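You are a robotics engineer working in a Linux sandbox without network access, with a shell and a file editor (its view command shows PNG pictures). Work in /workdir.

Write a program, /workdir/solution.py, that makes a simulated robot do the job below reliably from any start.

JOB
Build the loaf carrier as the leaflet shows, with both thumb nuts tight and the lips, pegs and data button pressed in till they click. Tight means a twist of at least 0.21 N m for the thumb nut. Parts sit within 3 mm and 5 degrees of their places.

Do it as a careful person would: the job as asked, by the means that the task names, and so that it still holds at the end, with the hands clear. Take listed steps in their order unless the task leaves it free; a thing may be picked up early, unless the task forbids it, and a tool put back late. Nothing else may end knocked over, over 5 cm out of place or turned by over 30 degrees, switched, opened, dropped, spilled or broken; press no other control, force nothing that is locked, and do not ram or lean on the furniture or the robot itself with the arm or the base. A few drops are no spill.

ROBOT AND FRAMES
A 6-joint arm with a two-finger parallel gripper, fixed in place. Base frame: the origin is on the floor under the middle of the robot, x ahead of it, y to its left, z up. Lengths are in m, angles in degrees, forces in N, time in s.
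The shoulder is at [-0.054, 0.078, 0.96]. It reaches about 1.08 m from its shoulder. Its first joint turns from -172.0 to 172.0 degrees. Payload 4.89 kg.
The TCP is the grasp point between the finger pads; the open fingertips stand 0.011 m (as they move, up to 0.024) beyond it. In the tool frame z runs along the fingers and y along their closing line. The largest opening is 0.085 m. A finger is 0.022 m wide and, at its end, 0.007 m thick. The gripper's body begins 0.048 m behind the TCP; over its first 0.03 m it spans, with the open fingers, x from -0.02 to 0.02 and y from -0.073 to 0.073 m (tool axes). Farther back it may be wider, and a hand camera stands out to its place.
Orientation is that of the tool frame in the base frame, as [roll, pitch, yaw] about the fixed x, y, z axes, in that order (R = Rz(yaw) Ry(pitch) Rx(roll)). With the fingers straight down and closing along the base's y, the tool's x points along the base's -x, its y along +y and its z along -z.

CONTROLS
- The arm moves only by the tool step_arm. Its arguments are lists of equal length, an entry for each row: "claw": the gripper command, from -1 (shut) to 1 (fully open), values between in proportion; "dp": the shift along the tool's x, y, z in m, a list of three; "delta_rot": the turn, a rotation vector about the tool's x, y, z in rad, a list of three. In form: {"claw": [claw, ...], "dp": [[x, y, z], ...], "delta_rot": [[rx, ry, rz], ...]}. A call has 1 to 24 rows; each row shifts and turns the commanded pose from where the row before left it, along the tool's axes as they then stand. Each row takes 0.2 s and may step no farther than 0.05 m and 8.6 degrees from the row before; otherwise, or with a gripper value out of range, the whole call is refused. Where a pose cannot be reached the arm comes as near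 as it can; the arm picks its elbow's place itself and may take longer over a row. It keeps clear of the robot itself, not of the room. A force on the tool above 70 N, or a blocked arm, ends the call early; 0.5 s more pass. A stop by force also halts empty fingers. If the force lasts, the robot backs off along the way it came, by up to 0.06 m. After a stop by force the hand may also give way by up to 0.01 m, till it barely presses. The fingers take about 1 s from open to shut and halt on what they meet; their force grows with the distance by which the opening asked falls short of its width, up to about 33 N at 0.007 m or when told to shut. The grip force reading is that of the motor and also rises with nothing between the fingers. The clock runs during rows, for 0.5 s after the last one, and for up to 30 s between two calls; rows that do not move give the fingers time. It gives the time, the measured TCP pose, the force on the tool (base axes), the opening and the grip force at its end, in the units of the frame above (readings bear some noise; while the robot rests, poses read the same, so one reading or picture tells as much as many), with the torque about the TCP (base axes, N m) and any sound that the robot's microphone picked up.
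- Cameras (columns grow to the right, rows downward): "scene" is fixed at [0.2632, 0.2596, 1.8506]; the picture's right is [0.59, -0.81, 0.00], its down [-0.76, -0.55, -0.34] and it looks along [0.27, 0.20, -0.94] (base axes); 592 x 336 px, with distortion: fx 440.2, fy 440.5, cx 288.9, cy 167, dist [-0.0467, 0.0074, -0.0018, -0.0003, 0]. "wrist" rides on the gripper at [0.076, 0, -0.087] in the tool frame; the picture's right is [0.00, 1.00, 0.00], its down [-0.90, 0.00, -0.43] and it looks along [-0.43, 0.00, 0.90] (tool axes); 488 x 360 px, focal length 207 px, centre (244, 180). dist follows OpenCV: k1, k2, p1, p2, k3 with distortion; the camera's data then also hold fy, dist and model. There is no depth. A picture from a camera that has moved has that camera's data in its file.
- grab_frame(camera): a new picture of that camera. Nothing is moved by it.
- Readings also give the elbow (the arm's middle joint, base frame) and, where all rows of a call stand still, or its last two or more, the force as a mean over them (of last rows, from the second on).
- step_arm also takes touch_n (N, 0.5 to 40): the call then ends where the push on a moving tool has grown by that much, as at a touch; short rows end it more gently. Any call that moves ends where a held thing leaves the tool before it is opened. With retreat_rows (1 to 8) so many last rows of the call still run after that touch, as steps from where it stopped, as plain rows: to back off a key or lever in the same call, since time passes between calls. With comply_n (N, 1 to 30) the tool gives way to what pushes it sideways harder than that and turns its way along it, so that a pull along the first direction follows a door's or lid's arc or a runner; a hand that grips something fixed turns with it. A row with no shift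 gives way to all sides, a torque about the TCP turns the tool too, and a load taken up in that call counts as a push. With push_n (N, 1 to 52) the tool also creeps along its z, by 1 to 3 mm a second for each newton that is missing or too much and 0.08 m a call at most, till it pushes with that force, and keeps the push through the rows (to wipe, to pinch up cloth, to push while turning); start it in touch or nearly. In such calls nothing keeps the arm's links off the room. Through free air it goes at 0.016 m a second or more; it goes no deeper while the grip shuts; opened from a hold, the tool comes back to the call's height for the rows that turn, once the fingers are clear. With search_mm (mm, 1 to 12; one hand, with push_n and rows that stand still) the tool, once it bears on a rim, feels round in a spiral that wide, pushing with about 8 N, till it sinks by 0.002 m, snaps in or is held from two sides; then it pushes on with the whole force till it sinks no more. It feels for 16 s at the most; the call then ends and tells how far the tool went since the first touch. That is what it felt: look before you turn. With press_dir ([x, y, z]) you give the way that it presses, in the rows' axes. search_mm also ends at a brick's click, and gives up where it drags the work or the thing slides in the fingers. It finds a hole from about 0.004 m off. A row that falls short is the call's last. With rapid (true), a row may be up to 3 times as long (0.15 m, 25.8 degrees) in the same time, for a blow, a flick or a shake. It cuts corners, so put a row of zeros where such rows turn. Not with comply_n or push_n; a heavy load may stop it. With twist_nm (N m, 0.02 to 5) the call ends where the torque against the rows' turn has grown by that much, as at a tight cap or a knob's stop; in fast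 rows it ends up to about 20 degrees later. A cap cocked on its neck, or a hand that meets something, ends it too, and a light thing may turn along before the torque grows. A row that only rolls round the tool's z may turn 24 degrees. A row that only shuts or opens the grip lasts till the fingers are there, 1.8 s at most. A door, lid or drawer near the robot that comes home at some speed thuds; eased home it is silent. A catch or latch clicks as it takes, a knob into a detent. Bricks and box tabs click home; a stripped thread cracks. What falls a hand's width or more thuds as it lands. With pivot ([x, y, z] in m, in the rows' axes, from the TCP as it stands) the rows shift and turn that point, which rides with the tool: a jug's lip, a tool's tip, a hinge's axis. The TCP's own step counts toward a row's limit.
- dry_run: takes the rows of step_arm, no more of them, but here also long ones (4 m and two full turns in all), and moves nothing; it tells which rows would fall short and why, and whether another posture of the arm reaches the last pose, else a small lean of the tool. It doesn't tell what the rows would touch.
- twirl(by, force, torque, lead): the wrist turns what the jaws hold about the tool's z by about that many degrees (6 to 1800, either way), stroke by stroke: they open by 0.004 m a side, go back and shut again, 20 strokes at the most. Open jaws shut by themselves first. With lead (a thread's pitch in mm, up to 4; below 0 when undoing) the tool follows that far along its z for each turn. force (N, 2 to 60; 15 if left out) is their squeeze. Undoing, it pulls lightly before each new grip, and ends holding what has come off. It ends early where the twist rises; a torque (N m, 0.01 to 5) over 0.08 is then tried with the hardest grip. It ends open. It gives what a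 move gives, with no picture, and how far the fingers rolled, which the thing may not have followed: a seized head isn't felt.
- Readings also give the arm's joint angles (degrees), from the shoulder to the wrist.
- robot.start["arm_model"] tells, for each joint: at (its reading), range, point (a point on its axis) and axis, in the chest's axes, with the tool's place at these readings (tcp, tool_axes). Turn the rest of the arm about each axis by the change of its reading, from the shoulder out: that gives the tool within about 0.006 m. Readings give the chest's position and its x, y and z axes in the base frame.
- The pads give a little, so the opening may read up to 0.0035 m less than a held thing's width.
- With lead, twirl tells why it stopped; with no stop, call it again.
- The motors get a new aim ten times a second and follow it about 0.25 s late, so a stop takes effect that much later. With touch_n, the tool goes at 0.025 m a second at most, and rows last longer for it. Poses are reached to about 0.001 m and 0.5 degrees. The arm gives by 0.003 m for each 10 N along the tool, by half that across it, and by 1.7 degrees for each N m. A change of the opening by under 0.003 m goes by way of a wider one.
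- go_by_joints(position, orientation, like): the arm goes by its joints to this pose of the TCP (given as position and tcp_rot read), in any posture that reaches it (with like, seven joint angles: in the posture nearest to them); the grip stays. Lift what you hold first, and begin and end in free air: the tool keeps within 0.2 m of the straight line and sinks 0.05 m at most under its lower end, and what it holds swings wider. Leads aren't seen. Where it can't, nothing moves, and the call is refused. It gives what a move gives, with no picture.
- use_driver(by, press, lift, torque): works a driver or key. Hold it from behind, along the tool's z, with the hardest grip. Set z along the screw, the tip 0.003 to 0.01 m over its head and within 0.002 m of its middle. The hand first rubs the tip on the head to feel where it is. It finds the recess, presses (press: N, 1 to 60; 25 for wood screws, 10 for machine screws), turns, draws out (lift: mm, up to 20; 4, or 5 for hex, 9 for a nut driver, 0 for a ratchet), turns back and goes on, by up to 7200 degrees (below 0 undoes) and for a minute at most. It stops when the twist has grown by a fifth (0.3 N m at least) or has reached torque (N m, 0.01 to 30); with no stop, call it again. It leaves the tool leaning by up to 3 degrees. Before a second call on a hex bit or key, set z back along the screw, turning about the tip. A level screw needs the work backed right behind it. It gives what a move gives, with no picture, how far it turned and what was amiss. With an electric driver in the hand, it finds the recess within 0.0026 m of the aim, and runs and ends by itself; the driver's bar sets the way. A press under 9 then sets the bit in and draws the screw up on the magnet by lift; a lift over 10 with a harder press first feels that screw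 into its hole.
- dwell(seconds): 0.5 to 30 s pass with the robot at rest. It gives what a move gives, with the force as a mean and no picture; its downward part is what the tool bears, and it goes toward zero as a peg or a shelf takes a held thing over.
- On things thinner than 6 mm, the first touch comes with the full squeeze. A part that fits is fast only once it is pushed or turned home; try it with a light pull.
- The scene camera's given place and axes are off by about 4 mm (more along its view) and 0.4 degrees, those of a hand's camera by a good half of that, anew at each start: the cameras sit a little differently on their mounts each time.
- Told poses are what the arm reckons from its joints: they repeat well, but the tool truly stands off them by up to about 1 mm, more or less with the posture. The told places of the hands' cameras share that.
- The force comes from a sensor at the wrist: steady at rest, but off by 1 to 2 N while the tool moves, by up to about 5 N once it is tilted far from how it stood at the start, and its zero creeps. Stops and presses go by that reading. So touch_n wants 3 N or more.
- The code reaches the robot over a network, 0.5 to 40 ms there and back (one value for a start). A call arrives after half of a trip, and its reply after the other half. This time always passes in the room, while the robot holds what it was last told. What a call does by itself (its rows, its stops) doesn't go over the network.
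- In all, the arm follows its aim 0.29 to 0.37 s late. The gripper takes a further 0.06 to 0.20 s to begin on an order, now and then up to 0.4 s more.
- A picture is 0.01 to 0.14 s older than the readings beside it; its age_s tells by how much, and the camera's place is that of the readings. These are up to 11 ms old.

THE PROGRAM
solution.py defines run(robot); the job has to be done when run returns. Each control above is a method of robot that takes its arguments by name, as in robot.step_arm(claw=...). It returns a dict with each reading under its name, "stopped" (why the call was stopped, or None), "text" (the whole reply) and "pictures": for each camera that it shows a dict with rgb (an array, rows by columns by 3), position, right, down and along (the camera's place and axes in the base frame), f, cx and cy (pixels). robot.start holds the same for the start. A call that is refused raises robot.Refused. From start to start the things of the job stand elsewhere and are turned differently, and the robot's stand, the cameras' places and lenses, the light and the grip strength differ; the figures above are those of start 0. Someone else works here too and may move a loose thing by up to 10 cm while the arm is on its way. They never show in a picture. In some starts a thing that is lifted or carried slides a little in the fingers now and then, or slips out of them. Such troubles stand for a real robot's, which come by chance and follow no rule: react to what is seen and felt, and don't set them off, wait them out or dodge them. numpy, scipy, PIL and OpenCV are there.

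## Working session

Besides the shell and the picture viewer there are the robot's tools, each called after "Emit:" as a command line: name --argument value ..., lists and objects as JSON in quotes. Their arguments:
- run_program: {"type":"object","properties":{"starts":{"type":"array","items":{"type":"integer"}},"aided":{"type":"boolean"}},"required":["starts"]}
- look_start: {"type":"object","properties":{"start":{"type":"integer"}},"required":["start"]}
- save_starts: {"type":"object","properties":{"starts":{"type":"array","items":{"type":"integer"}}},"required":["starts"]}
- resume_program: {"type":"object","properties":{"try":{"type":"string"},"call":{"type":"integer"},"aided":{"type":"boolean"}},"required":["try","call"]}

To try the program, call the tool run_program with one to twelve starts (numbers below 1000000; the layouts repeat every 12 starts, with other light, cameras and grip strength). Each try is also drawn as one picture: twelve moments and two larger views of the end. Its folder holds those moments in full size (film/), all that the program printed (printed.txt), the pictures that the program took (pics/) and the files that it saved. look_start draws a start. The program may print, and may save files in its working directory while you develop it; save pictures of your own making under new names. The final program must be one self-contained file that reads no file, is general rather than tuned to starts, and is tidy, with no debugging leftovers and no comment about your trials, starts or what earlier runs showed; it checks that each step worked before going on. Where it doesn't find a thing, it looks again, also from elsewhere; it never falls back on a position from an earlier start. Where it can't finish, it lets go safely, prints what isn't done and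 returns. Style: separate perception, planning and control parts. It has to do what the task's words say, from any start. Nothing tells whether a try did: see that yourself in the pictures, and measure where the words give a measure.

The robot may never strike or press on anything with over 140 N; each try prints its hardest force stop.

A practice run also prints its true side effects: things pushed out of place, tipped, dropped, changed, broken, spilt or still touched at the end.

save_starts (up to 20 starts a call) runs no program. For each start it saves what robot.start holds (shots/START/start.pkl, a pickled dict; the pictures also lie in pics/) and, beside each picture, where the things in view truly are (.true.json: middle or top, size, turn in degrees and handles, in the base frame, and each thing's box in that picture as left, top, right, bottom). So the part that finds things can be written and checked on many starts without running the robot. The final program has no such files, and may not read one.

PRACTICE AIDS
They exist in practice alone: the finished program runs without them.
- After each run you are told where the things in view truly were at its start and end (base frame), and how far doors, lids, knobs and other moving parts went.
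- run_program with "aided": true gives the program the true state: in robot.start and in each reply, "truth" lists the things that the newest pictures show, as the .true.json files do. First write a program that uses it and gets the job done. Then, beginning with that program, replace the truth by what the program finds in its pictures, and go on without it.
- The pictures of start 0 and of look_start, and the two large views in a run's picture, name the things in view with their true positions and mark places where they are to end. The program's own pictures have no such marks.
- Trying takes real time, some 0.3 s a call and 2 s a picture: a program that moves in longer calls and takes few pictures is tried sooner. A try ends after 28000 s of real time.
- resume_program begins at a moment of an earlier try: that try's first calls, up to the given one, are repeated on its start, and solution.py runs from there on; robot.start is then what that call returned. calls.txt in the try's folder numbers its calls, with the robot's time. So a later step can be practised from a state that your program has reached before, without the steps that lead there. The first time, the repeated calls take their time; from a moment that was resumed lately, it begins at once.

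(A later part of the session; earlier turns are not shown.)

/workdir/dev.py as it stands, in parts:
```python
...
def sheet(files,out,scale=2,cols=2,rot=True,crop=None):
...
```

```bash
cd /workdir && cat lab.py oracle.txt labbuild.sh e4.py dv.py t5.py
```

```text
import pickle, os
np.set_printoptions(suppress=True,linewidth=200)
def show(t):
    T=t.T if t.grip is None else t.grip
    return '%s %s %s sup %.2f n %d'%(t.kind,(T[:3,3]*1000).round(1),Rotation.from_matrix(T[:3,:3]).as_euler('xyz',True).round(2),t.support,getattr(t,'seen',0))
def mshow(m): d=difference(np.eye(4),m.error); return 'mount %s %s'%((d[:3]*1000).round(2),np.degrees(d[3:]).round(3))
RAIL={0:(0.455,0.425),1:(0.555,0.375),2:(0.455,0.425),3:(0.505,0.375),4:(0.555,0.375),5:(0.455,0.425),6:(0.555,0.425),7:(0.455,0.375),8:(0.455,0.475),9:(0.405,0.125),10:(0.405,0.425),11:(0.405,0.425)}
FLOOR={0:(.656,.44,1),1:(.752,.403,1),2:(.65,.425,0),3:(.714,.358,1),4:(.75,.375,0),5:(.654,.462,-1),6:(.75,.406,1),7:(.65,.375,0),8:(.634,.498,2),9:(.581,.12,0),10:(.628,.431,4),11:(.636,.37,0)}
def oracle(s):
    s%=12
    rx,ry=RAIL[s];fx,fy,fa=FLOOR[s];o=np.array([rx,ry,0])
    W=[Thing('floor',pose((fx,fy,0.756),turn(Z,fa))),Thing('rail',pose(o+(0,0,0.752)))]
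    W+=[Thing('divider',pose(o+(0.035,y,0.756))) for y in (0.305,0.385)]+[Thing('end plate',pose(o+(0.205,y,0.744))) for y in (0.305,0.385)]
    W+=[Thing('rod',pose(o+(x,y,0.756))) for x in (0.16,0.22) for y in (-0.287,-0.345,-0.403)]
    W+=[Thing('plate rack',pose(o+(0.132,0.343,0.756))),Thing('rod rack',pose(o+(0.112,-0.35,0.756))),Thing('rest',pose(o+(0,0,0.752)))]
    W+=[Thing('lip',pose((x,y,0.74),turn(Z,a-90))) for x,y,a in LIPS[s]]
    W+=[Thing(k,pose((x,y,z))) for (x,y),(k,z) in zip(SMALL[s],[('nut',.74),('nut',.74),('peg',.747),('peg',.747),('button',.747)])]
    W+=[Thing('leaflet',pose(o+(0.33,0.03,0.74)))]
    return W
class Lab:
    def __init__(s,robot,start):
        s.r=robot; s.a=Arm(robot); s.m=Mount(); s.W=oracle(start); s.V=[]; s.load=None
        s.c=Chain(pickle.loads(START)); s.floor=s.W[0]
        st=pickle.loads(START); p=st['wrist']
        s.cit=inverse(pose(st['position'],Rotation.from_euler('xyz',st['tcp_rot'],degrees=True).as_matrix()))@pose(p['position'],Rotation.from_matrix(np.stack([p[k] for k in ('right','down','along')],1)).as_matrix())
    def of(s,k): return [t for t in s.W if t.kind==k]
    def say(s,tag):
        r=s.a.reply
        extra=[l for l in r['text'].split('\n') if not l.startswith(('t:','position','tcp_rot','force:','torque','width','grip_f','joint','elbow','chest','mean f'))]
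        print('%-10s t%.1f'%(tag,r['t']),(s.a.tool[:3,3]*1000).round(1),r['tcp_rot'],'F',s.a.force.round(1),'T',r['torque'],'w%.1f g%.1f'%(r['width']*1000,r['grip_force']),*extra)
    def go(s,T):
        path=Space(s.c,s.W,s.a.opening,s.load).route(s.a.aim,T)
        assert path,'no route'
        if s.a.follow(path): s.say('STOP'); raise Trouble
    def look(s):
        p=s.r.grab_frame(camera='wrist')['pictures']['wrist']
        v=View(p,None,s.a.opening,s.m); v.tool=v.told@inverse(s.cit); s.V.append(v); return v
    def view(s,target,dist,yaw=0,tilt=0):
        R=facing(yaw,tilt-25.5); C=R@s.cit[:3,:3]
        T=pose(np.array(target)-C[:,2]*dist+0.12*dist*C[:,1]-R@s.cit[:3,3],R)
        if Space(s.c,s.W,s.a.opening,s.load).clearance(T,0.02)<0.012: print('skip view',target,yaw,tilt); return
        s.go(T); return s.look()
    def save(s,name):
        pickle.dump(([(t.kind,t.T,t.grip,t.state) for t in s.W],s.m.error,s.a.aim,s.a.claw),open(name,'wb'))
    def restore(s,name):
        W,s.m.error,s.a.aim,s.a.claw=pickle.loads(STATES[name])
        for t,(k,T,g,st) in zip(s.W,W):
            t.T,t.grip,t.state=T,g,st
            if g is not None: s.load=t
        s.a.aim=s.a.tool
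    def calibrate(s):
        F=s.floor.p+(-0.03,0,0)
        for dy,dist,yaw,tilt in [(-0.3,0.3,0,10),(-0.12,0.22,-90,25),(-0.1,0.2,0,0),(0,0.22,0,50),(0.1,0.2,0,25),(0.1,0.22,90,25),(0.3,0.3,60,30),(0,0.3,150,15),(0,0.3,-120,15),(0,0.35,0,0)]:
            s.view(F+(0,dy,0),dist,yaw,tilt)
        pr={t:on_bench(t,rise=0.002,tilt=0.2) for t in s.W if t.kind in('floor','rail','end plate','lip')}
        fit(pr,s.V,s.W,mount=s.m,radii=(5,3,2,2,1.5,1.5)); print(mshow(s.m))
        pr={t:on_bench(t,rise=0.001) for t in s.W if t.kind in('divider','rod','nut','peg','button')}
        fit(pr,s.V,s.W,radii=(6,4,3,2,1.5,1.5))
        for t in s.W: print(show(t))
    def refit(s,t,n=1,rise=0.0003):
        fit({t:on_bench(t,rise=rise,tilt=0.05)},s.V[-n:],s.W); print('refit',show(t))
    def inhand(s,t):
        print('was  ',show(t)); ax=t.grip[:3,:3].T
        fit({t:freedom((0.001,0.0005,0.0005),(0.3,2,0.3),axes=ax,pivot=apply(inverse(t.grip),(0,0,0.015)))},s.V[-1:],[w for w in s.W if w is t]); print('hand ',show(t))
    def pick(s,t,H,width,lift=0.05,spin=0,margin=0.016):
        s.a.set_opening(min(0.085,width+margin))
        G=lambda:t.T@pose(R=turn(Z,spin))@H
        s.go(G()@pose((0,0,-0.05))); s.look(); s.refit(t)
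        s.a.straight(G()@pose((0,0,-0.015)),rest=2); s.a.settle(G()@pose((0,0,-0.015))); s.say('above')
        s.a.straight(nudged(s.a.aim,np.r_[0,0,0.015,0,0,0]),0.005,rest=2); s.a.settle(G()); s.say('at'); s.a.shut(); s.say('shut'); s.a.still(3); s.say('shut')
        t.grip=inverse(s.a.tool)@t.T; s.load=t
        s.a.straight(shifted(s.a.aim,(0,0,lift)),0.006,rest=3); s.say('lifted'); s.look(); s.inhand(t)
    def release(s,T,margin=0.012,back=0.05):
        t=s.load; s.a.set_opening(min(0.085,s.a.opening+margin)); s.say('opened'); t.grip=None; t.T=T; s.load=None
        s.a.straight(s.a.aim@pose((0,0,-back)),rest=3); s.look()
        fit({t:freedom(0.003,3)},s.V[-1:],s.W); print('after',show(t),'| off',(difference(T,t.T)[:3]*1000).round(1),np.degrees(difference(T,t.T)[3:]).round(1))
def hold(anchor,closing,approach,width,bite):
    z,y=unit(approach),unit(closing)
    return pose(np.array(anchor)-z*(fingertip_z(width)-bite),np.stack([np.cross(y,z),y,z],1))
def sync(a):
    if gap(a.aim,a.tool)[0]>0.002 or gap(a.aim,a.tool)[1]>0.7: print('resync',gap(a.aim,a.tool)); a.aim=a.tool
def over(s,t,G,h,look=0.025):
    a=s.a; sync(a)
    s.go(shifted(G()@inverse(t.grip),(0,0,h+look))); s.look(); s.inhand(t); s.refit(s.floor,rise=0.001)
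    T=shifted(G()@inverse(t.grip),(0,0,h)); a.straight(T,rest=2); a.settle(T,0.0004,0.2,2); s.look(); s.say('over'); print('err',(T[:3,3]-a.tool[:3,3]).round(4),gap(T,a.tool)[1])
    return T[2,3]-h
def descend(s,seat,steps,limit=12,**k):
    a=s.a
    for d in steps:
        a.straight(shifted(a.aim,(0,0,-d)),0.004,rest=3,**k); s.say('dn %.1f'%((a.tool[2,3]-seat)*1000))
        if a.force[2]>limit or a.stop: break
def leaned(lean): return turn(Y,-lean)@-Z
LIPS={0: [(0.399, 0.695, -87.0), (0.486, 0.655, 2.0), (0.52, 0.299, 74.0)], 1: [(0.622, 0.502, -87.0), (0.883, 0.589, -84.0), (0.85, 0.217, 82.0)], 2: [(0.497, 0.901, -53.0), (0.612, 0.652, -177.0), (0.67, 0.183, 159.0)], 3: [(0.582, 0.521, -112.0), (0.814, 0.224, -91.0), (0.579, -0.127, -38.0)], 4: [(0.628, 0.617, 169.0), (0.617, 0.415, -66.0), (0.926, 0.126, -1.0)], 5: [(0.522, 0.603, -83.0), (0.546, 0.329, -84.0), (0.838, 0.094, -50.0)], 6: [(0.836, 0.648, 176.0), (0.852, 0.441, 95.0), (0.617, 0.55, -81.0)], 7: [(0.532, 0.447, 74.0), (0.406, 0.475, 85.0), (0.529, -0.128, 176.0)], 8: [(0.514, 0.541, -98.0), (0.398, 0.597, -74.0), (0.519, 0.366, -69.0)], 9: [(0.655, 0.358, -172.0), (0.462, 0.259, -74.0), (0.356, 0.229, 88.0)], 10: [(0.358, 0.613, 85.0), (0.482, 0.406, -132.0), (0.365, 0.139, -72.0)], 11: [(0.502, 0.565, 94.0), (0.464, 0.477, -93.0), (0.531, 0.272, -98.0)]}
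SMALL={0: [[0.731, 0.133], [0.423, 0.411], [0.611, 0.189], [0.633, -0.083], [0.769, 0.257]], 1: [[0.865, 0.033], [0.703, -0.107], [0.829, 0.069], [0.617, -0.107], [0.831, 0.107]], 2: [[0.623, -0.025], [0.401, 0.271], [0.403, 0.143], [0.419, 0.077], [0.555, 0.275]], 3: [[0.543, 0.041], [0.447, 0.049], [0.835, 0.107], [0.811, -0.041], [0.611, 0.229]], 4: [[0.821, -0.067], [0.515, 0.205], [0.489, 0.097], [0.491, 0.013], [0.537, -0.109]], 5: [[0.509, 0.073], [0.501, -0.071], [0.609, 0.187], [0.423, 0.071], [0.817, 0.005]], 6: [[0.519, 0.143], [0.551, -0.019], [0.851, 0.107], [0.895, 0.003], [0.659, -0.053]], 7: [[0.715, 0.059], [0.655, 0.133], [0.505, 0.203], [0.713, -0.129], [0.769, 0.343]], 8: [[0.523, 0.335], [0.449, 0.009], [0.739, 0.339], [0.533, 0.267], [0.393, 0.153]], 9: [[0.699, -0.119], [0.625, -0.123], [0.489, -0.369], [0.367, -0.287], [0.393, -0.127]], 10: [[0.459, 0.267], [0.359, 0.293], [0.551, 0.173], [0.629, -0.073], [0.463, 0.211]], 11: [[0.533, 0.379], [0.523, 0.233], [0.689, 0.099], [0.469, -0.089], [0.385, -0.043]]}
#!/bin/sh
# labbuild.sh START EXPFILE [state files...]
cd /workdir; S=$1; F=$2; shift; shift
python - "$S" "$@" > /tmp/pre.py <<'P'
import pickle,sys,os
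st=pickle.load(open('shots/%s/start.pkl'%sys.argv[1],'rb'))
d={k:st[k] for k in ('arm_model','chest position','position','tcp_rot')}; d['wrist']={k:list(map(float,st['pictures']['wrist'][k])) for k in ('position','right','down','along')}
print('START=%r'%pickle.dumps(d)); print('STATES=%r'%{os.path.basename(f):open(f,'rb').read() for f in sys.argv[2:]})
P
cat oracle.txt /tmp/pre.py lab.py $F > /tmp/run.py; ./build.sh /tmp/run.py
def track(s,t):
    o=grid((0.004,0.0008),(0.004,0.0008),(0,1),(0,1),(0,1),(0 if t.kind in ROUND else 2,0.5))
    sc=sweep(t,s.V[-1:],s.W,motions(o,t.middle),((o/(0.003,0.003,1,1,1,2))**2).sum(1)*0.3)
    fit({t:on_bench(t,0.002,0.01 if t.kind in ROUND else 1,0.0003,0.05)},s.V[-1:],s.W,radii=(1.5,1.2)); print('track %.2f'%sc,show(t))
def inhand(s,t,views):
    o=grid((0.003,0.0005),(0,1),(0.001,0.0005),(0,1),(0 if t.kind in('nut','button') else 3,0.4),(0,1))
    sc=sweep(t,views,[],motions(o,np.array((0,0,0.015))),((o/(0.002,1,0.001,1,1.5,1))**2).sum(1)*0.3)
    fit({t:freedom((0.001,0.0003,0.0005),(0.3,1,0.3),axes=t.grip[:3,:3].T,pivot=apply(inverse(t.grip),(0,0,0.015)))},views,radii=(1.5,1.2)); print('hand %.2f'%sc,show(t))
def fetch(s,t,place):
    a=s.a; P=Planner(s.c,s.W); G=lambda:s.floor.T@pose(place); sync(a)
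    pick,hold=P.transfer(t,[G()],ENTRY[t.kind],0 if t.kind=='nut' else 40)
    path=P.space(max(pick.opening,a.opening)).route(a.aim,backed(pick.tool)); a.claw=a._claw(pick.opening); a.follow(path)
    t.T=t.T@pick.spin; T0=t.T; s.look(); track(s,t); tool=t.T@inverse(T0)@pick.tool
    a.straight(nudged(a.aim,difference(a.tool,tool)),0.012,touch_n=8); s.say('at'); print('err',(tool[:3,3]-a.tool[:3,3]).round(4)); a.shut(); s.say('shut')
    t.grip=aligned(inverse(a.tool)@t.T,hold); s.load=t; print('was',show(t))
    a.straight(shifted(a.aim,PULL_OUT*Z),0.006,rest=2); v1=s.look(); inhand(s,t,[v1])
    S=inverse(G())@P.place(t,t.grip,hold.width,[G()],ENTRY[t.kind])[1]
    s.go(shifted(G()@S@inverse(t.grip),(ENTRY[t.kind]+HOVER)*Z)); v2=s.look(); inhand(s,t,[v1,v2])
    ref=s.of('rail')[0] if t.kind in('nut','peg','button') else s.floor
    track(s,ref)
    goal=G()@S if ref is s.floor else pose(apply(ref.T,(0,place[1],0.008)),(G()@S)[:3,:3])
    seat=goal@inverse(t.grip)
    T=shifted(seat,(ENTRY[t.kind]+0.004)*Z); a.straight(T,rest=1); a.settle(T,0.0006,0.3,1); s.say('over'); print('err',(T[:3,3]-a.tool[:3,3]).round(4)); s.look()
    return goal,seat
def probe(s,seat,n=7,to=-0.004):
    a=s.a; a.straight(shifted(a.aim,(seat[2,3]+to-a.aim[2,3])*Z),0.002,touch_n=n); left=a.tool[2,3]-seat[2,3]; s.say('probe %.1f'%(left*1000)); return left
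def letgo(s,goal):
    a=s.a;t=s.load; a.set_opening(a.opening+2*RELEASE); s.say('opened'); a.aim=a.tool; t.grip=None;t.T=goal;s.load=None
    a.straight(backed(a.aim),0.015,rest=2); s.look(); track(s,t)
def run(robot):
    s=Lab(robot,7); a=s.a; s.restore('ends.pkl'); s.of('leaflet')[0].T=pose((0.84,0.36,0.74))
    for i,(t,place) in []:
        t.T=pose(t.p); goal,seat=fetch(s,t,place)
        if i==1:
            a.straight(shifted(a.aim,(0.003,0,0))); probe(s,seat); a.still(3,push_n=10,search_mm=5); s.say('search %.1f'%((a.tool[2,3]-seat[2,3])*1000))
        if i==2: a.straight(shifted(a.aim,(0,0.0015,0)))
        if i==3: a.straight(shifted(a.aim,(0.002,0,0)))
        for d in [(0,0),(-2,0),(2,0),(0,-2),(0,2),(-4,0)]:
            if d!=(0,0):
                a.straight(shifted(a.aim,0.003*Z)); a.straight(pose(c+np.r_[d,0]*0.001+0.003*Z,a.aim[:3,:3]))
            left=probe(s,seat)
            if d==(0,0): c=a.tool[:3,3].copy()
            if left<0.003: break
        letgo(s,goal)
    s.save('rods.pkl')
    t=s.of('rail')[0]; goal,seat=fetch(s,t,PLACES['rail'][0])
    for n in (7,12,12,20):
        if probe(s,seat,n)<0.002: break
    letgo(s,goal); s.save('rail.pkl')
    t=s.of('button')[0]; goal,seat=fetch(s,t,PLACES['button'][0])
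    for n in (5,10,20,30):
        probe(s,seat,n)
        if 'heard' in a.text: break
    letgo(s,goal)
    t=s.of('peg')[0]; goal,seat=fetch(s,t,PLACES['peg'][0])
    for n in (5,10,20,30):
        probe(s,seat,n)
        if 'heard' in a.text: break
    letgo(s,goal); s.save('pegs.pkl')
    t=s.of('nut')[0]; goal,seat=fetch(s,t,PLACES['nut'][1]); probe(s,seat,4); s.save('nut.pkl'); s.look()
    for by in (90,360,1800,1800,1800):
        a._read(robot.twirl(by=by,lead=1.25,torque=0.3)); a.aim=a.tool; s.say('twirl %.1f'%((a.tool[2,3]-seat[2,3])*1000)); s.look()
        if a.tool[2,3]-seat[2,3]<0.001: break
from core import *
np.set_printoptions(suppress=True,linewidth=200)
import core, json, glob
from dev import load_cam, sheet
CIT=pose((0.0756,0,-0.0866),np.stack([(0,1,0),unit((-0.9029,0,-0.4299)),unit((-0.4299,0,0.9029))],1))
def load_views(pat,mount,opening=0.0853):
    out=[]
    for f in (sorted(glob.glob(pat)) if isinstance(pat,str) else pat):
        v=View(load_cam(f),None,opening,mount); v.tool=v.told@inverse(CIT); v.name=f; out.append(v)
    return out
def overlay(view,things,others=(),scale=3,box=None,gam=0.8,hand=False):
    im=cv2.resize(view.rgb[:,:,::-1],None,fx=scale,fy=scale,interpolation=cv2.INTER_CUBIC); im=(255*(im/255.)**gam).astype(np.uint8)
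    allp=[]
    for t in things:
        e=Edges(t,view,list(others)+list(things))
        if not len(e): continue
        e.match(1.5); px=view.project(apply(t.pose_in(view),e.local))[0]; allp.append(px)
        for p,ok,w in zip(px,e.found&(np.abs(e.offset)<0.9),e.weight):
            cv2.circle(im,tuple(np.round(((p+0.5)*scale-0.5)*8).astype(int)),8,((0,255,0) if w>0.5 else (255,255,0)) if ok else (255,0,255),-1,cv2.LINE_AA,3)
    if hand:
        m=cv2.resize(view.hand_mask().astype(np.uint8),None,fx=scale,fy=scale,interpolation=cv2.INTER_NEAREST); cv2.drawContours(im,cv2.findContours(m,cv2.RETR_LIST,cv2.CHAIN_APPROX_SIMPLE)[0],-1,(0,255,255),1)
    if box=='auto':
        if not allp: return im[:20,:20]
        p=np.vstack(allp); box=(max(0,int(p[:,0].min())-12),max(0,int(p[:,1].min())-12),int(p[:,0].max())+12,int(p[:,1].max())+12)
    if box: im=im[box[1]*scale:box[3]*scale,box[0]*scale:box[2]*scale]
    return im
def pack(ims,W=1900,out='v/a.png'):
    rows=[];cur=[];w=0
    for im in list(ims)+[None]:
        if cur and (im is None or w+im.shape[1]>W):
            h=max(i.shape[0] for i in cur); r=np.zeros((h+4,W,3),np.uint8);x=0
            for i in cur: r[:i.shape[0],x:x+i.shape[1]]=i[:,:W];x+=i.shape[1]+4
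            rows.append(r);cur=[];w=0
        if im is not None: cur.append(im);w+=im.shape[1]+4
    cv2.imwrite(out,np.vstack(rows))
def show(t):
    T=t.T if t.grip is None else t.grip
    return '%s %s %s sup %.2f n %d'%(t.kind,(T[:3,3]*1000).round(1),Rotation.from_matrix(T[:3,:3]).as_euler('xyz',True).round(2),t.support,getattr(t,'seen',0))
def mshow(m): d=difference(np.eye(4),m.error); return 'mount %s %s'%((d[:3]*1000).round(2),np.degrees(d[3:]).round(3))
RAIL={0:(0.455,0.425),1:(0.555,0.375),2:(0.455,0.425),3:(0.505,0.375),4:(0.555,0.375),5:(0.455,0.425),6:(0.555,0.425),7:(0.455,0.375),8:(0.455,0.475),9:(0.405,0.125),10:(0.405,0.425),11:(0.405,0.425)}
FLOOR={0:(.656,.44,1),1:(.752,.403,1),2:(.65,.425,0),3:(.714,.358,1),4:(.75,.375,0),5:(.654,.462,-1),6:(.75,.406,1),7:(.65,.375,0),8:(.634,.498,2),9:(.581,.12,0),10:(.628,.431,4),11:(.636,.37,0)}
def true_world(s):
    rx,ry=RAIL[s%12];fx,fy,fa=FLOOR[s%12];o=np.array([rx,ry,0])
    W=[Thing('floor',pose((fx,fy,0.756),turn(Z,fa))),Thing('rail',pose(o+(0,0,0.752)))]
    W+=[Thing('divider',pose(o+(0.035,y,0.756))) for y in (0.305,0.385)]+[Thing('end plate',pose(o+(0.205,y,0.744))) for y in (0.305,0.385)]
    W+=[Thing('rod',pose(o+(x,y,0.756))) for x in (0.16,0.22) for y in (-0.287,-0.345,-0.403)]
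    W+=[Thing('plate rack',pose(o+(0.132,0.343,0.756))),Thing('rod rack',pose(o+(0.112,-0.35,0.756))),Thing('rest',pose(o+(0,0,0.752)))]
    return W
from core import *
exec(open('oracle.txt').read()); exec(open('lab.py').read())
import time,sys
for s in map(int,sys.argv[1:]):
    W=oracle(s); c=Chain(pickle.load(open(f'shots/{s}/start.pkl','rb'))); P=Planner(c,W); F=W[0]
    for kind in PLACES:
        ts=sorted([t for t in W if t.kind==kind],key=lambda t:np.linalg.norm(t.p[:2]))
        for t,pl in zip(ts,PLACES[kind]):
            t0=time.time(); G=F.T@pose(pl)
            r=P.transfer(t,[G],ENTRY[kind],0 if kind=='nut' else 60); how='direct'
            if not r:
                how='skew'; r=P.transfer(t,[pose((0.55,0.3,0.95))],0,skews=(0,5,-5,10,-10,20,-20,30,-30))
            if not r: print(s,kind,t.p.round(3),'NONE %.1fs'%(time.time()-t0))
            elif how!='direct' or r[0].cost+r[1].cost>2.5: print(s,kind,t.p.round(3),how,'pick %.1f hold %.1f lean %d open %.0f spare %.0f'%(r[0].cost,r[1].cost,r[1].lean,1000*(r[0].opening-r[0].width),1000*c.spare(r[0].tool)[0]),apply(r[1].tool,(0,0,0.02)).round(3),'%.1fs'%(time.time()-t0))
            t.T=G
```

View /workdir/start0/pics/000_scene.png

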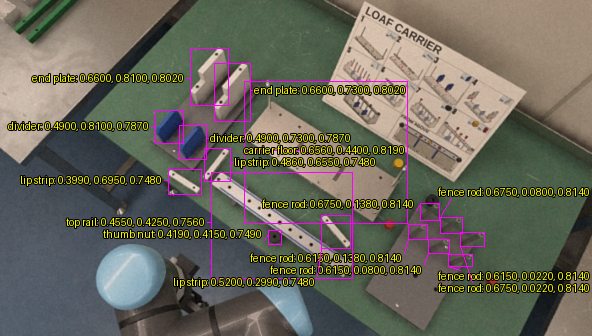

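```bash
cd /workdir && cat dev.py rect.py mosaic.py small.py exp.py t4.py; ls runs runs/005_start7 runs/005_start7/pics | head -80; cat shots/0/pics/*.true.json | head -c 2500
```

```text
import json, pickle, numpy as np, cv2
def load_cam(png):
    c=json.load(open(png.replace('.png','.json')))
    for k in ('position','right','down','along'): c[k]=np.array(c[k],float)
    c['rgb']=cv2.imread(png)[:,:,::-1].copy()
    return c
def K(c): return np.array([[c['f'],0,c['cx']],[0,c.get('fy',c['f']),c['cy']],[0,0,1.]])
def ray(c,uv):
    uv=np.array(uv,float).reshape(-1,1,2)
    n=cv2.undistortPoints(uv,K(c),np.array(c.get('dist',[0]*5),float)).reshape(-1,2)
    d=n[:,:1]*c['right']+n[:,1:]*c['down']+c['along']
    return d/np.linalg.norm(d,axis=1,keepdims=True)
def onz(c,uv,z):
    d=ray(c,uv); t=(z-c['position'][2])/d[:,2]
    return c['position']+d*t[:,None]
def proj(c,P):
    P=np.array(P,float).reshape(-1,3)-c['position']
    q=np.stack([P@c['right'],P@c['down'],P@c['along']],1)
    return cv2.projectPoints(q,np.zeros(3),np.zeros(3),K(c),np.array(c.get('dist',[0]*5),float))[0].reshape(-1,2)
def tri(obs):
    A=np.zeros((3,3));b=np.zeros(3)
    for c,uv in obs:
        d=ray(c,uv)[0];M=np.eye(3)-np.outer(d,d);A+=M;b+=M@c['position']
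    return np.linalg.solve(A,b)
def sheet(files,out,scale=2,cols=2,rot=True,crop=None):
    ims=[]
    for f in files:
        im=cv2.imread(f) if isinstance(f,str) else f
        if crop: im=im[crop[1]:crop[3],crop[0]:crop[2]]
        if rot: im=cv2.rotate(im,cv2.ROTATE_180)
        ims.append(cv2.resize(im,None,fx=scale,fy=scale,interpolation=cv2.INTER_CUBIC))
    while len(ims)%cols: ims.append(ims[0]*0)
    cv2.imwrite(out,np.vstack([np.hstack(ims[k:k+cols]) for k in range(0,len(ims),cols)]))
from ba import *
def rect(c,o,ax,ay,xr,yr,res,step=0.005,gam=0.7,grid=True):
    o=np.array(o,float);xs=np.arange(xr[0],xr[1],res);ys=np.arange(yr[1],yr[0],-res);A,B=np.meshgrid(xs,ys)
    uv=proj(c,(o+A[...,None]*np.array(ax)+B[...,None]*np.array(ay)).reshape(-1,3)).reshape(A.shape+(2,)).astype(np.float32)
    im=cv2.remap(c['rgb'][:,:,::-1].copy(),uv[...,0],uv[...,1],cv2.INTER_CUBIC).astype(float); im=(255*np.clip(im/np.percentile(im,99.5),0,1)**gam).astype(np.uint8)
    ov=im.copy()
    for k in range(int(np.ceil(xr[0]/step)),int(xr[1]/step)+1):
        u=int(round((k*step-xr[0])/res)); cv2.line(ov,(u,0),(u,len(ys)),(0,255,255),1); 
        if k%2==0: cv2.putText(im,'%g'%round(k*step*1000,1),(u-8,10),0,0.38,(255,255,0));cv2.putText(ov,'%g'%round(k*step*1000,1),(u-8,10),0,0.38,(255,255,0))
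    for k in range(int(np.ceil(yr[0]/step)),int(yr[1]/step)+1):
        v=int(round((yr[1]-k*step)/res)); cv2.line(ov,(0,v),(len(xs),v),(0,255,255),1)
        if k%2==0: cv2.putText(im,'%g'%round(k*step*1000,1),(0,v+3),0,0.38,(255,255,0));cv2.putText(ov,'%g'%round(k*step*1000,1),(0,v+3),0,0.38,(255,255,0))
    return cv2.addWeighted(im,0.75,ov,0.25,0)
def pack(ims,W=1900):
    rows=[];cur=[];w=0
    for im in ims+[None]:
        if im is None or w+im.shape[1]>W:
            h=max(i.shape[0] for i in cur); r=np.zeros((h+4,W,3),np.uint8);x=0
            for i in cur: r[:i.shape[0],x:x+i.shape[1]]=i;x+=i.shape[1]+4
            rows.append(r);cur=[];w=0
        if im is not None: cur.append(im);w+=im.shape[1]+4
    return np.vstack(rows)
if __name__=='__main__':
    x=np.load('x9.npy'); C=lambda i:corr(load_cam('runs/006_start9/pics/%03d_wrist.png'%i),x)
    F=np.array([0.5812,0.1199,0.7555]);Yn=(0,-1,0);Xp=(1,0,0);Zp=(0,0,1)
    ims=[rect(C(35),F,Yn,Xp,(-0.215,-0.015),(-0.075,0.075),0.0002),
     rect(C(65),F+[-0.057,0,0],Yn,Zp,(0.08,0.175),(-0.005,0.02),0.00011),
     rect(C(74),F+[0.0455,0.196,0],Yn,Zp,(-0.012,0.012),(0.11,0.15),0.0001,0.002),
     rect(C(89),[0.565,-0.22,0.756],Yn,Zp,(-0.012,0.012),(0.10,0.14),0.0001,0.002),
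     rect(C(95),[0.367,-0.287,0.75],(-1,0,0),Yn,(-0.025,0.025),(-0.015,0.015),0.0001,0.002),
     rect(C(100),[0.493,-0.363,0.74],(-0.5,-0.866,0),Zp,(-0.015,0.015),(-0.004,0.044),0.00012,0.002),
     rect(C(65),F+[-0.042,0,0],Yn,Zp,(0.18,0.21),(-0.005,0.025),0.0001,0.002),
     rect(C(119),[0.44,0.425,0.756],Xp,Zp,(-0.05,0.05),(-0.01,0.085),0.0002),
     rect(C(123),[0.61,0.422,0.744],Xp,Zp,(-0.075,0.075),(0,0.125),0.00026),
     rect(C(128),[0.61,0.43,0.86],Xp,(0,1,0),(-0.075,0.075),(-0.015,0.015),0.0002),
    ]
    cv2.imwrite('v/a.png',pack(ims))
from dev import *
import glob
RAIL={0:(0.455,0.425),1:(0.555,0.375),2:(0.455,0.425),3:(0.505,0.375),4:(0.555,0.375),5:(0.455,0.425),6:(0.555,0.425),7:(0.455,0.375),8:(0.455,0.475),9:(0.405,0.125),10:(0.405,0.425),11:(0.405,0.425)}
# gripper mask from the per-pixel maximum brightness over many views
fs=sorted(glob.glob('runs/005_start*/pics/0[0-9][1-9]_wrist.png'))
st=np.array([cv2.imread(f).max(2) for f in fs[::2]])
m=np.percentile(st,85,axis=0)
cv2.imwrite('v/gm.png',np.clip(m*2,0,255).astype(np.uint8))
ok=cv2.erode((m>95).astype(np.uint8),np.ones((15,15)))
out=[]
for s in range(12):
    cams=[load_cam(f) for f in sorted(glob.glob(f'runs/005_start{s}/pics/*_wrist.png'))[1:]]
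    rx,ry=RAIL[s]; res=0.002
    X,Y=np.meshgrid(np.arange(rx+0.47,rx-0.15,-res),np.arange(ry+0.62,ry-0.66,-res),indexing='ij')
    P=np.stack([X,Y,X*0+0.755],-1); best=np.full(X.shape,9.);img=np.zeros(X.shape+(3,),np.uint8)
    for c in cams:
        d=P-c['position']; z=d@c['along']; u=(d@c['right']/z*c['f']+c['cx']).astype(np.float32); v=(d@c['down']/z*c['f']+c['cy']).astype(np.float32)
        o=cv2.remap(ok,u,v,cv2.INTER_NEAREST)>0
        dist=np.linalg.norm(d,axis=-1); o&=(z>0.02)&(dist<best)
        img[o]=cv2.remap(c['rgb'],u,v,cv2.INTER_LINEAR)[o]; best[o]=dist[o]
    img=img[:,:,::-1].copy(); cv2.putText(img,str(s),(5,25),0,0.9,(0,255,255),2); out.append(img[:310,:640])
cv2.imwrite('v/a.png',np.vstack([np.hstack(out[k:k+3]) for k in range(0,12,3)]))
from dev import *
import glob
RAIL={0:(0.455,0.425),1:(0.555,0.375),2:(0.455,0.425),3:(0.505,0.375),4:(0.555,0.375),5:(0.455,0.425),6:(0.555,0.425),7:(0.455,0.375),8:(0.455,0.475),9:(0.405,0.125),10:(0.405,0.425),11:(0.405,0.425)}
PX={0:[(456,97),(317,251),(428,157),(564,146),(394,78)],1:[(1121,80),(1191,161),(1103,98),(1191,204),(1084,97)],2:[(1815,151),(1667,262),(1731,261),(1764,253),(1665,185)],
3:[(477,526),(473,574),(444,380),(518,392),(383,492)],4:[(1171,412),(1035,565),(1089,578),(1131,577),(1192,554)],5:[(1766,518),(1838,522),(1709,468),(1767,561),(1800,364)],
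6:[(451,873),(532,857),(469,707),(521,685),(549,803)],7:[(1108,725),(1071,755),(1036,830),(1202,726),(966,698)],8:[(1660,821),(1823,858),(1658,713),(1694,816),(1751,886)],
9:[(432,1018),(434,1055),(557,1123),(516,1184),(436,1171)],10:[(1029,1138),(1016,1188),(1076,1092),(1199,1053),(1057,1136)],11:[(1613,1101),(1686,1106),(1753,1023),(1847,1133),(1824,1175)]}
POS={s:[(RAIL[s][0]+0.47-(v-310*(s//3))*0.002,RAIL[s][1]+0.62-(u-640*(s%3))*0.002,0.755) for u,v in PX[s]] for s in PX}
if __name__=='__main__':
  rows=[]
  for s in range(12):
    cams=[load_cam(f) for f in sorted(glob.glob(f'runs/005_start{s}/pics/*_wrist.png'))[1:]]
    row=[]
    print(s,np.round(POS[s],3)[:,:2].tolist())
    for p in POS[s]:
        c2=[]
        for c in cams:
            u,v=proj(c,p)[0]; d=np.array(p)-c['position']; z=d@c['along']
            if z>0 and 20<u<468 and 20<v<(200 if abs(u-244)>45 else 270): c2.append((z,np.degrees(np.arccos(-d[2]/np.linalg.norm(d))),u,v,c))
        a=min(c2,key=lambda t:t[1]); b=max([t for t in c2 if t[0]<0.40],key=lambda t:t[1])
        for z,_,u,v,c in (a,b):
            k=160/(0.075*206.6/z); M=np.array([[-k,0,80+k*u],[0,-k,80+k*v]])
            row.append(cv2.warpAffine(c['rgb'][:,:,::-1],M,(160,160),flags=cv2.INTER_CUBIC))
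    r=np.hstack(row); r=(255*(r/255.)**0.75).astype(np.uint8); cv2.putText(r,str(s),(3,20),0,0.7,(0,255,255),2); rows.append(r)
  cv2.imwrite('v/a.png',np.vstack(rows))
def run(robot):
    a = Arm(robot)
    def err(tag,p,R):
        print(tag,'dp',((a.p-p)*1000).round(1),'dr',np.degrees(Rot.from_matrix(a.R@R.T).as_rotvec()).round(2),a.last['force'],a.last['t'])
    def go(p,R,**k):
        p=np.array(p,float)
        assert ik(p,R)[1]>0.003,p
        r=a.move(p,R,**k)
        if np.linalg.norm(a.p-p)>0.004: print('SHORT',p,r['text']); a.sync()
    p=np.array([0.55,0.1,1.0]);R=down(0)
    go(p,R); err('arrive',p,R)
    for i in range(3): a.take(robot.dwell(seconds=0.5)); err('dwell',p,R)
    for d in ([0.0005,0,0],[0.0005,0,0],[-0.0005,0,0],[-0.0005,0,0],[0,0.0005,0],[0,0.0005,0],[0,-0.001,0],[0,0,-0.001],[0,0,0.001],[0,0,-0.03],[0.03,0,0],[0,0.03,0],[0,-0.03,0]):
        p=p+d; go(p,R); err(str(d),p,R)
    for yaw,lean in((0.3,0),(0.3,0.3),(0,0),(30,0),(30,20),(0,0)):
        R=down(yaw,lean); go(p,R); err(str((yaw,lean)),p,R)
    def V(tag,t,dist,yaw=0,tilt=0,up=0.02,safe=0.96):
        R = down(yaw, tilt-25.5)
        ax = R @ np.array([-0.4306,0,0.9026]); dn = R @ np.array([-0.9026,0,-0.4306])
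        p = a.cam_at(np.array(t) - ax*dist + dn*up, R)
        if a.cp[2]<safe: go([a.cp[0],a.cp[1],safe],a.cR)
        go([p[0],p[1],max(safe,p[2])],R); go(p,R,hold=2); a.look(); print(tag,p.round(3))
    F=np.array([0.581,0.12,0.752])
    V('floor',F,0.24); V('floorL',F+[0,0.1,0],0.16); V('floorR',F+[0,-0.1,0],0.16)
    V('floor90',F+[0,0.1,0],0.17,yaw=90,tilt=20); V('floor-90',F+[0,-0.1,0],0.17,yaw=-90,tilt=20)
    V('floor135',F,0.3,yaw=135,tilt=10); V('floor-135',F,0.3,yaw=-135,tilt=10)
    V('frontR',F+[-0.05,-0.15,0.01],0.16,tilt=55);V('frontL',F+[-0.05,0.15,0.01],0.16,tilt=55)
    V('tie',F+[0.046,0.196,0.12],0.15,tilt=75,up=0.0)
    V('railL',[0.405,0.225,0.76],0.15);V('railR',[0.405,0.025,0.76],0.15)
    V('rods',[0.565,-0.22,0.85],0.15,tilt=75,up=0.0)
    V('peglying',[0.367,-0.287,0.75],0.14,yaw=-90,tilt=0)
    V('pegup',[0.489,-0.369,0.755],0.14,yaw=-30,tilt=68,up=0.0)
    V('button',[0.393,-0.127,0.75],0.14,yaw=0,tilt=70,up=0.0)
    V('nut',[0.699,-0.119,0.75],0.18,yaw=-90,tilt=50,up=0.0,safe=1.0)
    V('lip',[0.356,0.229,0.75],0.14,yaw=0,tilt=45,up=0.0,safe=1.0)
    V('div',[0.44,0.43,0.79],0.17,yaw=90,tilt=60,up=0.0)
    V('end',[0.61,0.43,0.81],0.2,yaw=90,tilt=45,up=0.01)
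    V('endtop',[0.61,0.47,0.86],0.15,yaw=0,tilt=0,up=0.03)
    go([0.55,0.3,1.1],down(0))
    sc=robot.start['pictures']['scene']; c=sc['position']+0.42*sc['along']
    print(c)
    for R in (down(0,90)@Rot.from_euler('z',90,degrees=True).as_matrix(), down(0,90)):
        go(c+[0.1,0,0],R,hold=2); a.look('scene'); a.brief()
    a.grip(0.02); a.look('scene'); a.look(); a.brief()
from dv import *
import pickle,time
W,err,aim,claw=pickle.load(open('runs/008_start7/ends.pkl','rb'))
m=Mount(); m.error=err
ims=[]
v=load_views('runs/011_start7/pics/378_wrist.png',m,0.056)[0]
t=Thing('rail',pose((.4539,.3746,.7514),turn(Y,0.5))); fit({t:freedom(0.003,1)},[v],radii=(2,1.5)); print(show(t))
ims.append(overlay(v,[t],scale=6,box=(200,0,290,250)))
v=load_views('runs/011_start7/pics/382_wrist.png',m,0.04)[0]
t=Thing('rail',v.tool@pose((0.0012,0.0001,0.0194),Rotation.from_euler('xyz',(180,0,90),degrees=True).as_matrix())); fit({t:freedom(0.003,1)},[v],radii=(2,1.5)); print(show(t),(inverse(v.tool)@t.T)[:3,3])
ims.append(overlay(v,[t],scale=6,box=(180,0,310,250)))
for n,k,z in ((404,'button',0.0285),(423,'peg',0.028)):
    v=load_views('runs/011_start7/pics/%d_wrist.png'%n,m,0.024 if k=='button' else 0.02)[0]
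    t=Thing(k,v.tool@pose((0,0,z),turn(X,180))); fit({t:freedom(0.002,1)},[v],radii=(3,2,1.5)); print(show(t),(inverse(v.tool)@t.T)[:3,3])
    ims.append(overlay(v,[t],scale=7,box=(205,185,283,285)))
pack(ims[:2]+[np.vstack(ims[2:])])
runs:
002_start0
003_start0
004_start6
005_start0
005_start1
005_start10
005_start11
005_start2
005_start3
005_start4
005_start5
005_start6
005_start7
005_start8
005_start9
006_start9
007_start7
008_start7
009_start7
010_start7
011_start7

runs/005_start7:
calls.txt
film
film.png
pics
printed.txt
solution.py

runs/005_start7/pics:
000_scene.json
000_scene.png
000_wrist.json
000_wrist.png
002_wrist.json
002_wrist.png
004_wrist.json
004_wrist.png
007_wrist.json
007_wrist.png
009_wrist.json
009_wrist.png
011_wrist.json
011_wrist.png
014_wrist.json
014_wrist.png
016_wrist.json
016_wrist.png
018_wrist.json
018_wrist.png
021_wrist.json
021_wrist.png
023_wrist.json
023_wrist.png
025_wrist.json
025_wrist.png
028_wrist.json
028_wrist.png
030_wrist.json
030_wrist.png
032_wrist.json
032_wrist.png
035_wrist.json
035_wrist.png
037_wrist.json
037_wrist.png
039_wrist.json
039_wrist.png
042_wrist.json
042_wrist.png
{"time_s": 0.0, "things": [{"name": "carrier floor", "centre": [0.656, 0.44, 0.819], "size": [0.408, 0.132, 0.157], "yaw": -89.0, "tilt": 0, "foot_top_z": [0.74, 0.897], "box": [244, 81, 407, 223]}, {"name": "end plate", "centre": [0.66, 0.81, 0.802], "size": [0.016, 0.132, 0.116], "yaw": -90.0, "tilt": 0, "foot_top_z": [0.744, 0.86], "box": [190, 48, 228, 105]}, {"name": "divider", "centre": [0.49, 0.81, 0.787], "size": [0.01, 0.08, 0.085], "yaw": -90.0, "tilt": 0, "foot_top_z": [0.745, 0.83], "box": [155, 110, 183, 143]}, {"name": "end plate", "centre": [0.66, 0.73, 0.802], "size": [0.016, 0.132, 0.116], "yaw": -90.0, "tilt": 0, "foot_top_z":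 [0.744, 0.86], "box": [214, 63, 250, 121]}, {"name": "divider", "centre": [0.49, 0.73, 0.787], "size": [0.01, 0.08, 0.085], "yaw": -90.0, "tilt": 0, "foot_top_z": [0.745, 0.83], "box": [179, 125, 206, 159]}, {"name": "fence rod", "centre": [0.615, 0.138, 0.814], "size": [0.012, 0.012, 0.138], "yaw": -90.0, "tilt": 0, "foot_top_z": [0.745, 0.883], "box": [408, 224, 427, 239]}, {"name": "fence rod", "centre": [0.615, 0.08, 0.814], "size": [0.012, 0.012, 0.138], "yaw": -90.0, "tilt": 0, "foot_top_z": [0.745, 0.883], "box": [428, 239, 449, 253]}, {"name": "fence rod", "centre": [0.615, 0.022, 0.814], "size": [0.012, 0.012, 0.138], "yaw": -90.0, "tilt": 0, "foot_top_z": [0.745, 0.883], "box": [448, 254, 472, 266]}, {"name": "fence rod", "centre": [0.675, 0.138, 0.814], "size": [0.012, 0.012, 0.138], "yaw": -90.0, "tilt": 0, "foot_top_z": [0.745, 0.883], "box": [420, 203, 439, 220]}, {"name": "fence rod", "centre": [0.675, 0.08, 0.814], "size": [0.012, 0.012, 0.138], "yaw": -90.0, "tilt": 0, "foot_top_z": [0.745, 0.883], "box": [440, 217, 462, 233]}, {"name": "fence rod", "centre": [0.675, 0.022, 0.814], "size": [0.012, 0.012, 0.138], "yaw": -90.0, "tilt": 0, "foot_top_z": [0.745, 0.883], "box": [460, 232, 484, 246]}, {"name": "top rail", "centre": [0.455, 0.425, 0.756], "size": [0.408, 0.04, 0.008], "yaw": -90.0, "tilt": 0, "foot_top_z": [0.752, 0.76], "box": [211, 172, 352, 278]}, {"name": "lip strip", "centre": [0.399, 0.695, 0.748], "size": [0.096, 0.014, 0.016], "yaw": -87.0, "tilt": 0, "foot_top_z": [0.74, 0.756], "box": [168, 169, 201, 194]}, {"name": "lip strip", "centre": [0.486, 0.655, 0.748], "size": [0.096, 0.014, 0.016], "yaw": 2.0, "tilt": 0, "foot_top_z": [0.74, 0.756], "box": [204, 148, 230, 181]}, {"name": "lip strip", "centre": [0.52, 0.299, 0.748], "size":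 [0.096, 0.014, 0.016], "yaw": 74.0, "tilt": 0, 
```

```bash
cd /workdir && python -c "
from dev import *
import glob
fs=sorted(glob.glob('runs/005_start8/pics/*_wrist.png'))
sheet(fs[:16],'v/a.png',scale=1,cols=4)
"; cat runs/005_start8/solution.py | tail -30
```

```text
        "camera looks at target from dist, tilt = angle of the optical axis from the vertical"
        R = down(yaw, tilt-25.5)
        ax = R @ np.array([-0.4306,0,0.9026]); dn = R @ np.array([-0.9026,0,-0.4306])
        p = s.cam_at(np.array(target) - ax*dist + dn*up, R)
        if safe is not None:
            if s.cp[2] < safe: s.move([s.cp[0],s.cp[1],safe])
            s.move([p[0],p[1],max(safe,p[2])], R)
        s.move(p, R)
        r = s.look()
        return r
import json
def polar(az,r,z,yaw=0,lean=0):
    a=np.radians(az)
    return np.array([0.06+r*np.cos(a),r*np.sin(a),z]), down(az+yaw,lean)
def run(robot):
    a = Arm(robot)
    seen={}
    def snap():
        r=a.look()
        for t in r.get('truth',[]): seen[(t['name'],tuple(t['centre']))]={x:y for x,y in t.items() if x!='box'}
    def go(p,R):
        r=a.move(p,R)
        if np.linalg.norm(a.p-p)>0.004: print('SHORT',p,r['text']); a.sync()
    for az in (55,20,-15):
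        go(*polar(az,0.55,1.15,0,-5)); snap()
    for r,lean,azs in ((0.46,-5,(-30,0,30,60)),(0.66,-5,(68,48,28,8,-12,-28)),(0.84,5,(-15,5,25,45,62))):
        for az in azs:
            go(*polar(az,r,0.97,0,lean)); snap()
    for k in sorted(seen):
        if k[0] in('thumb nut','lifting peg','data button'): print(seen[k])
```

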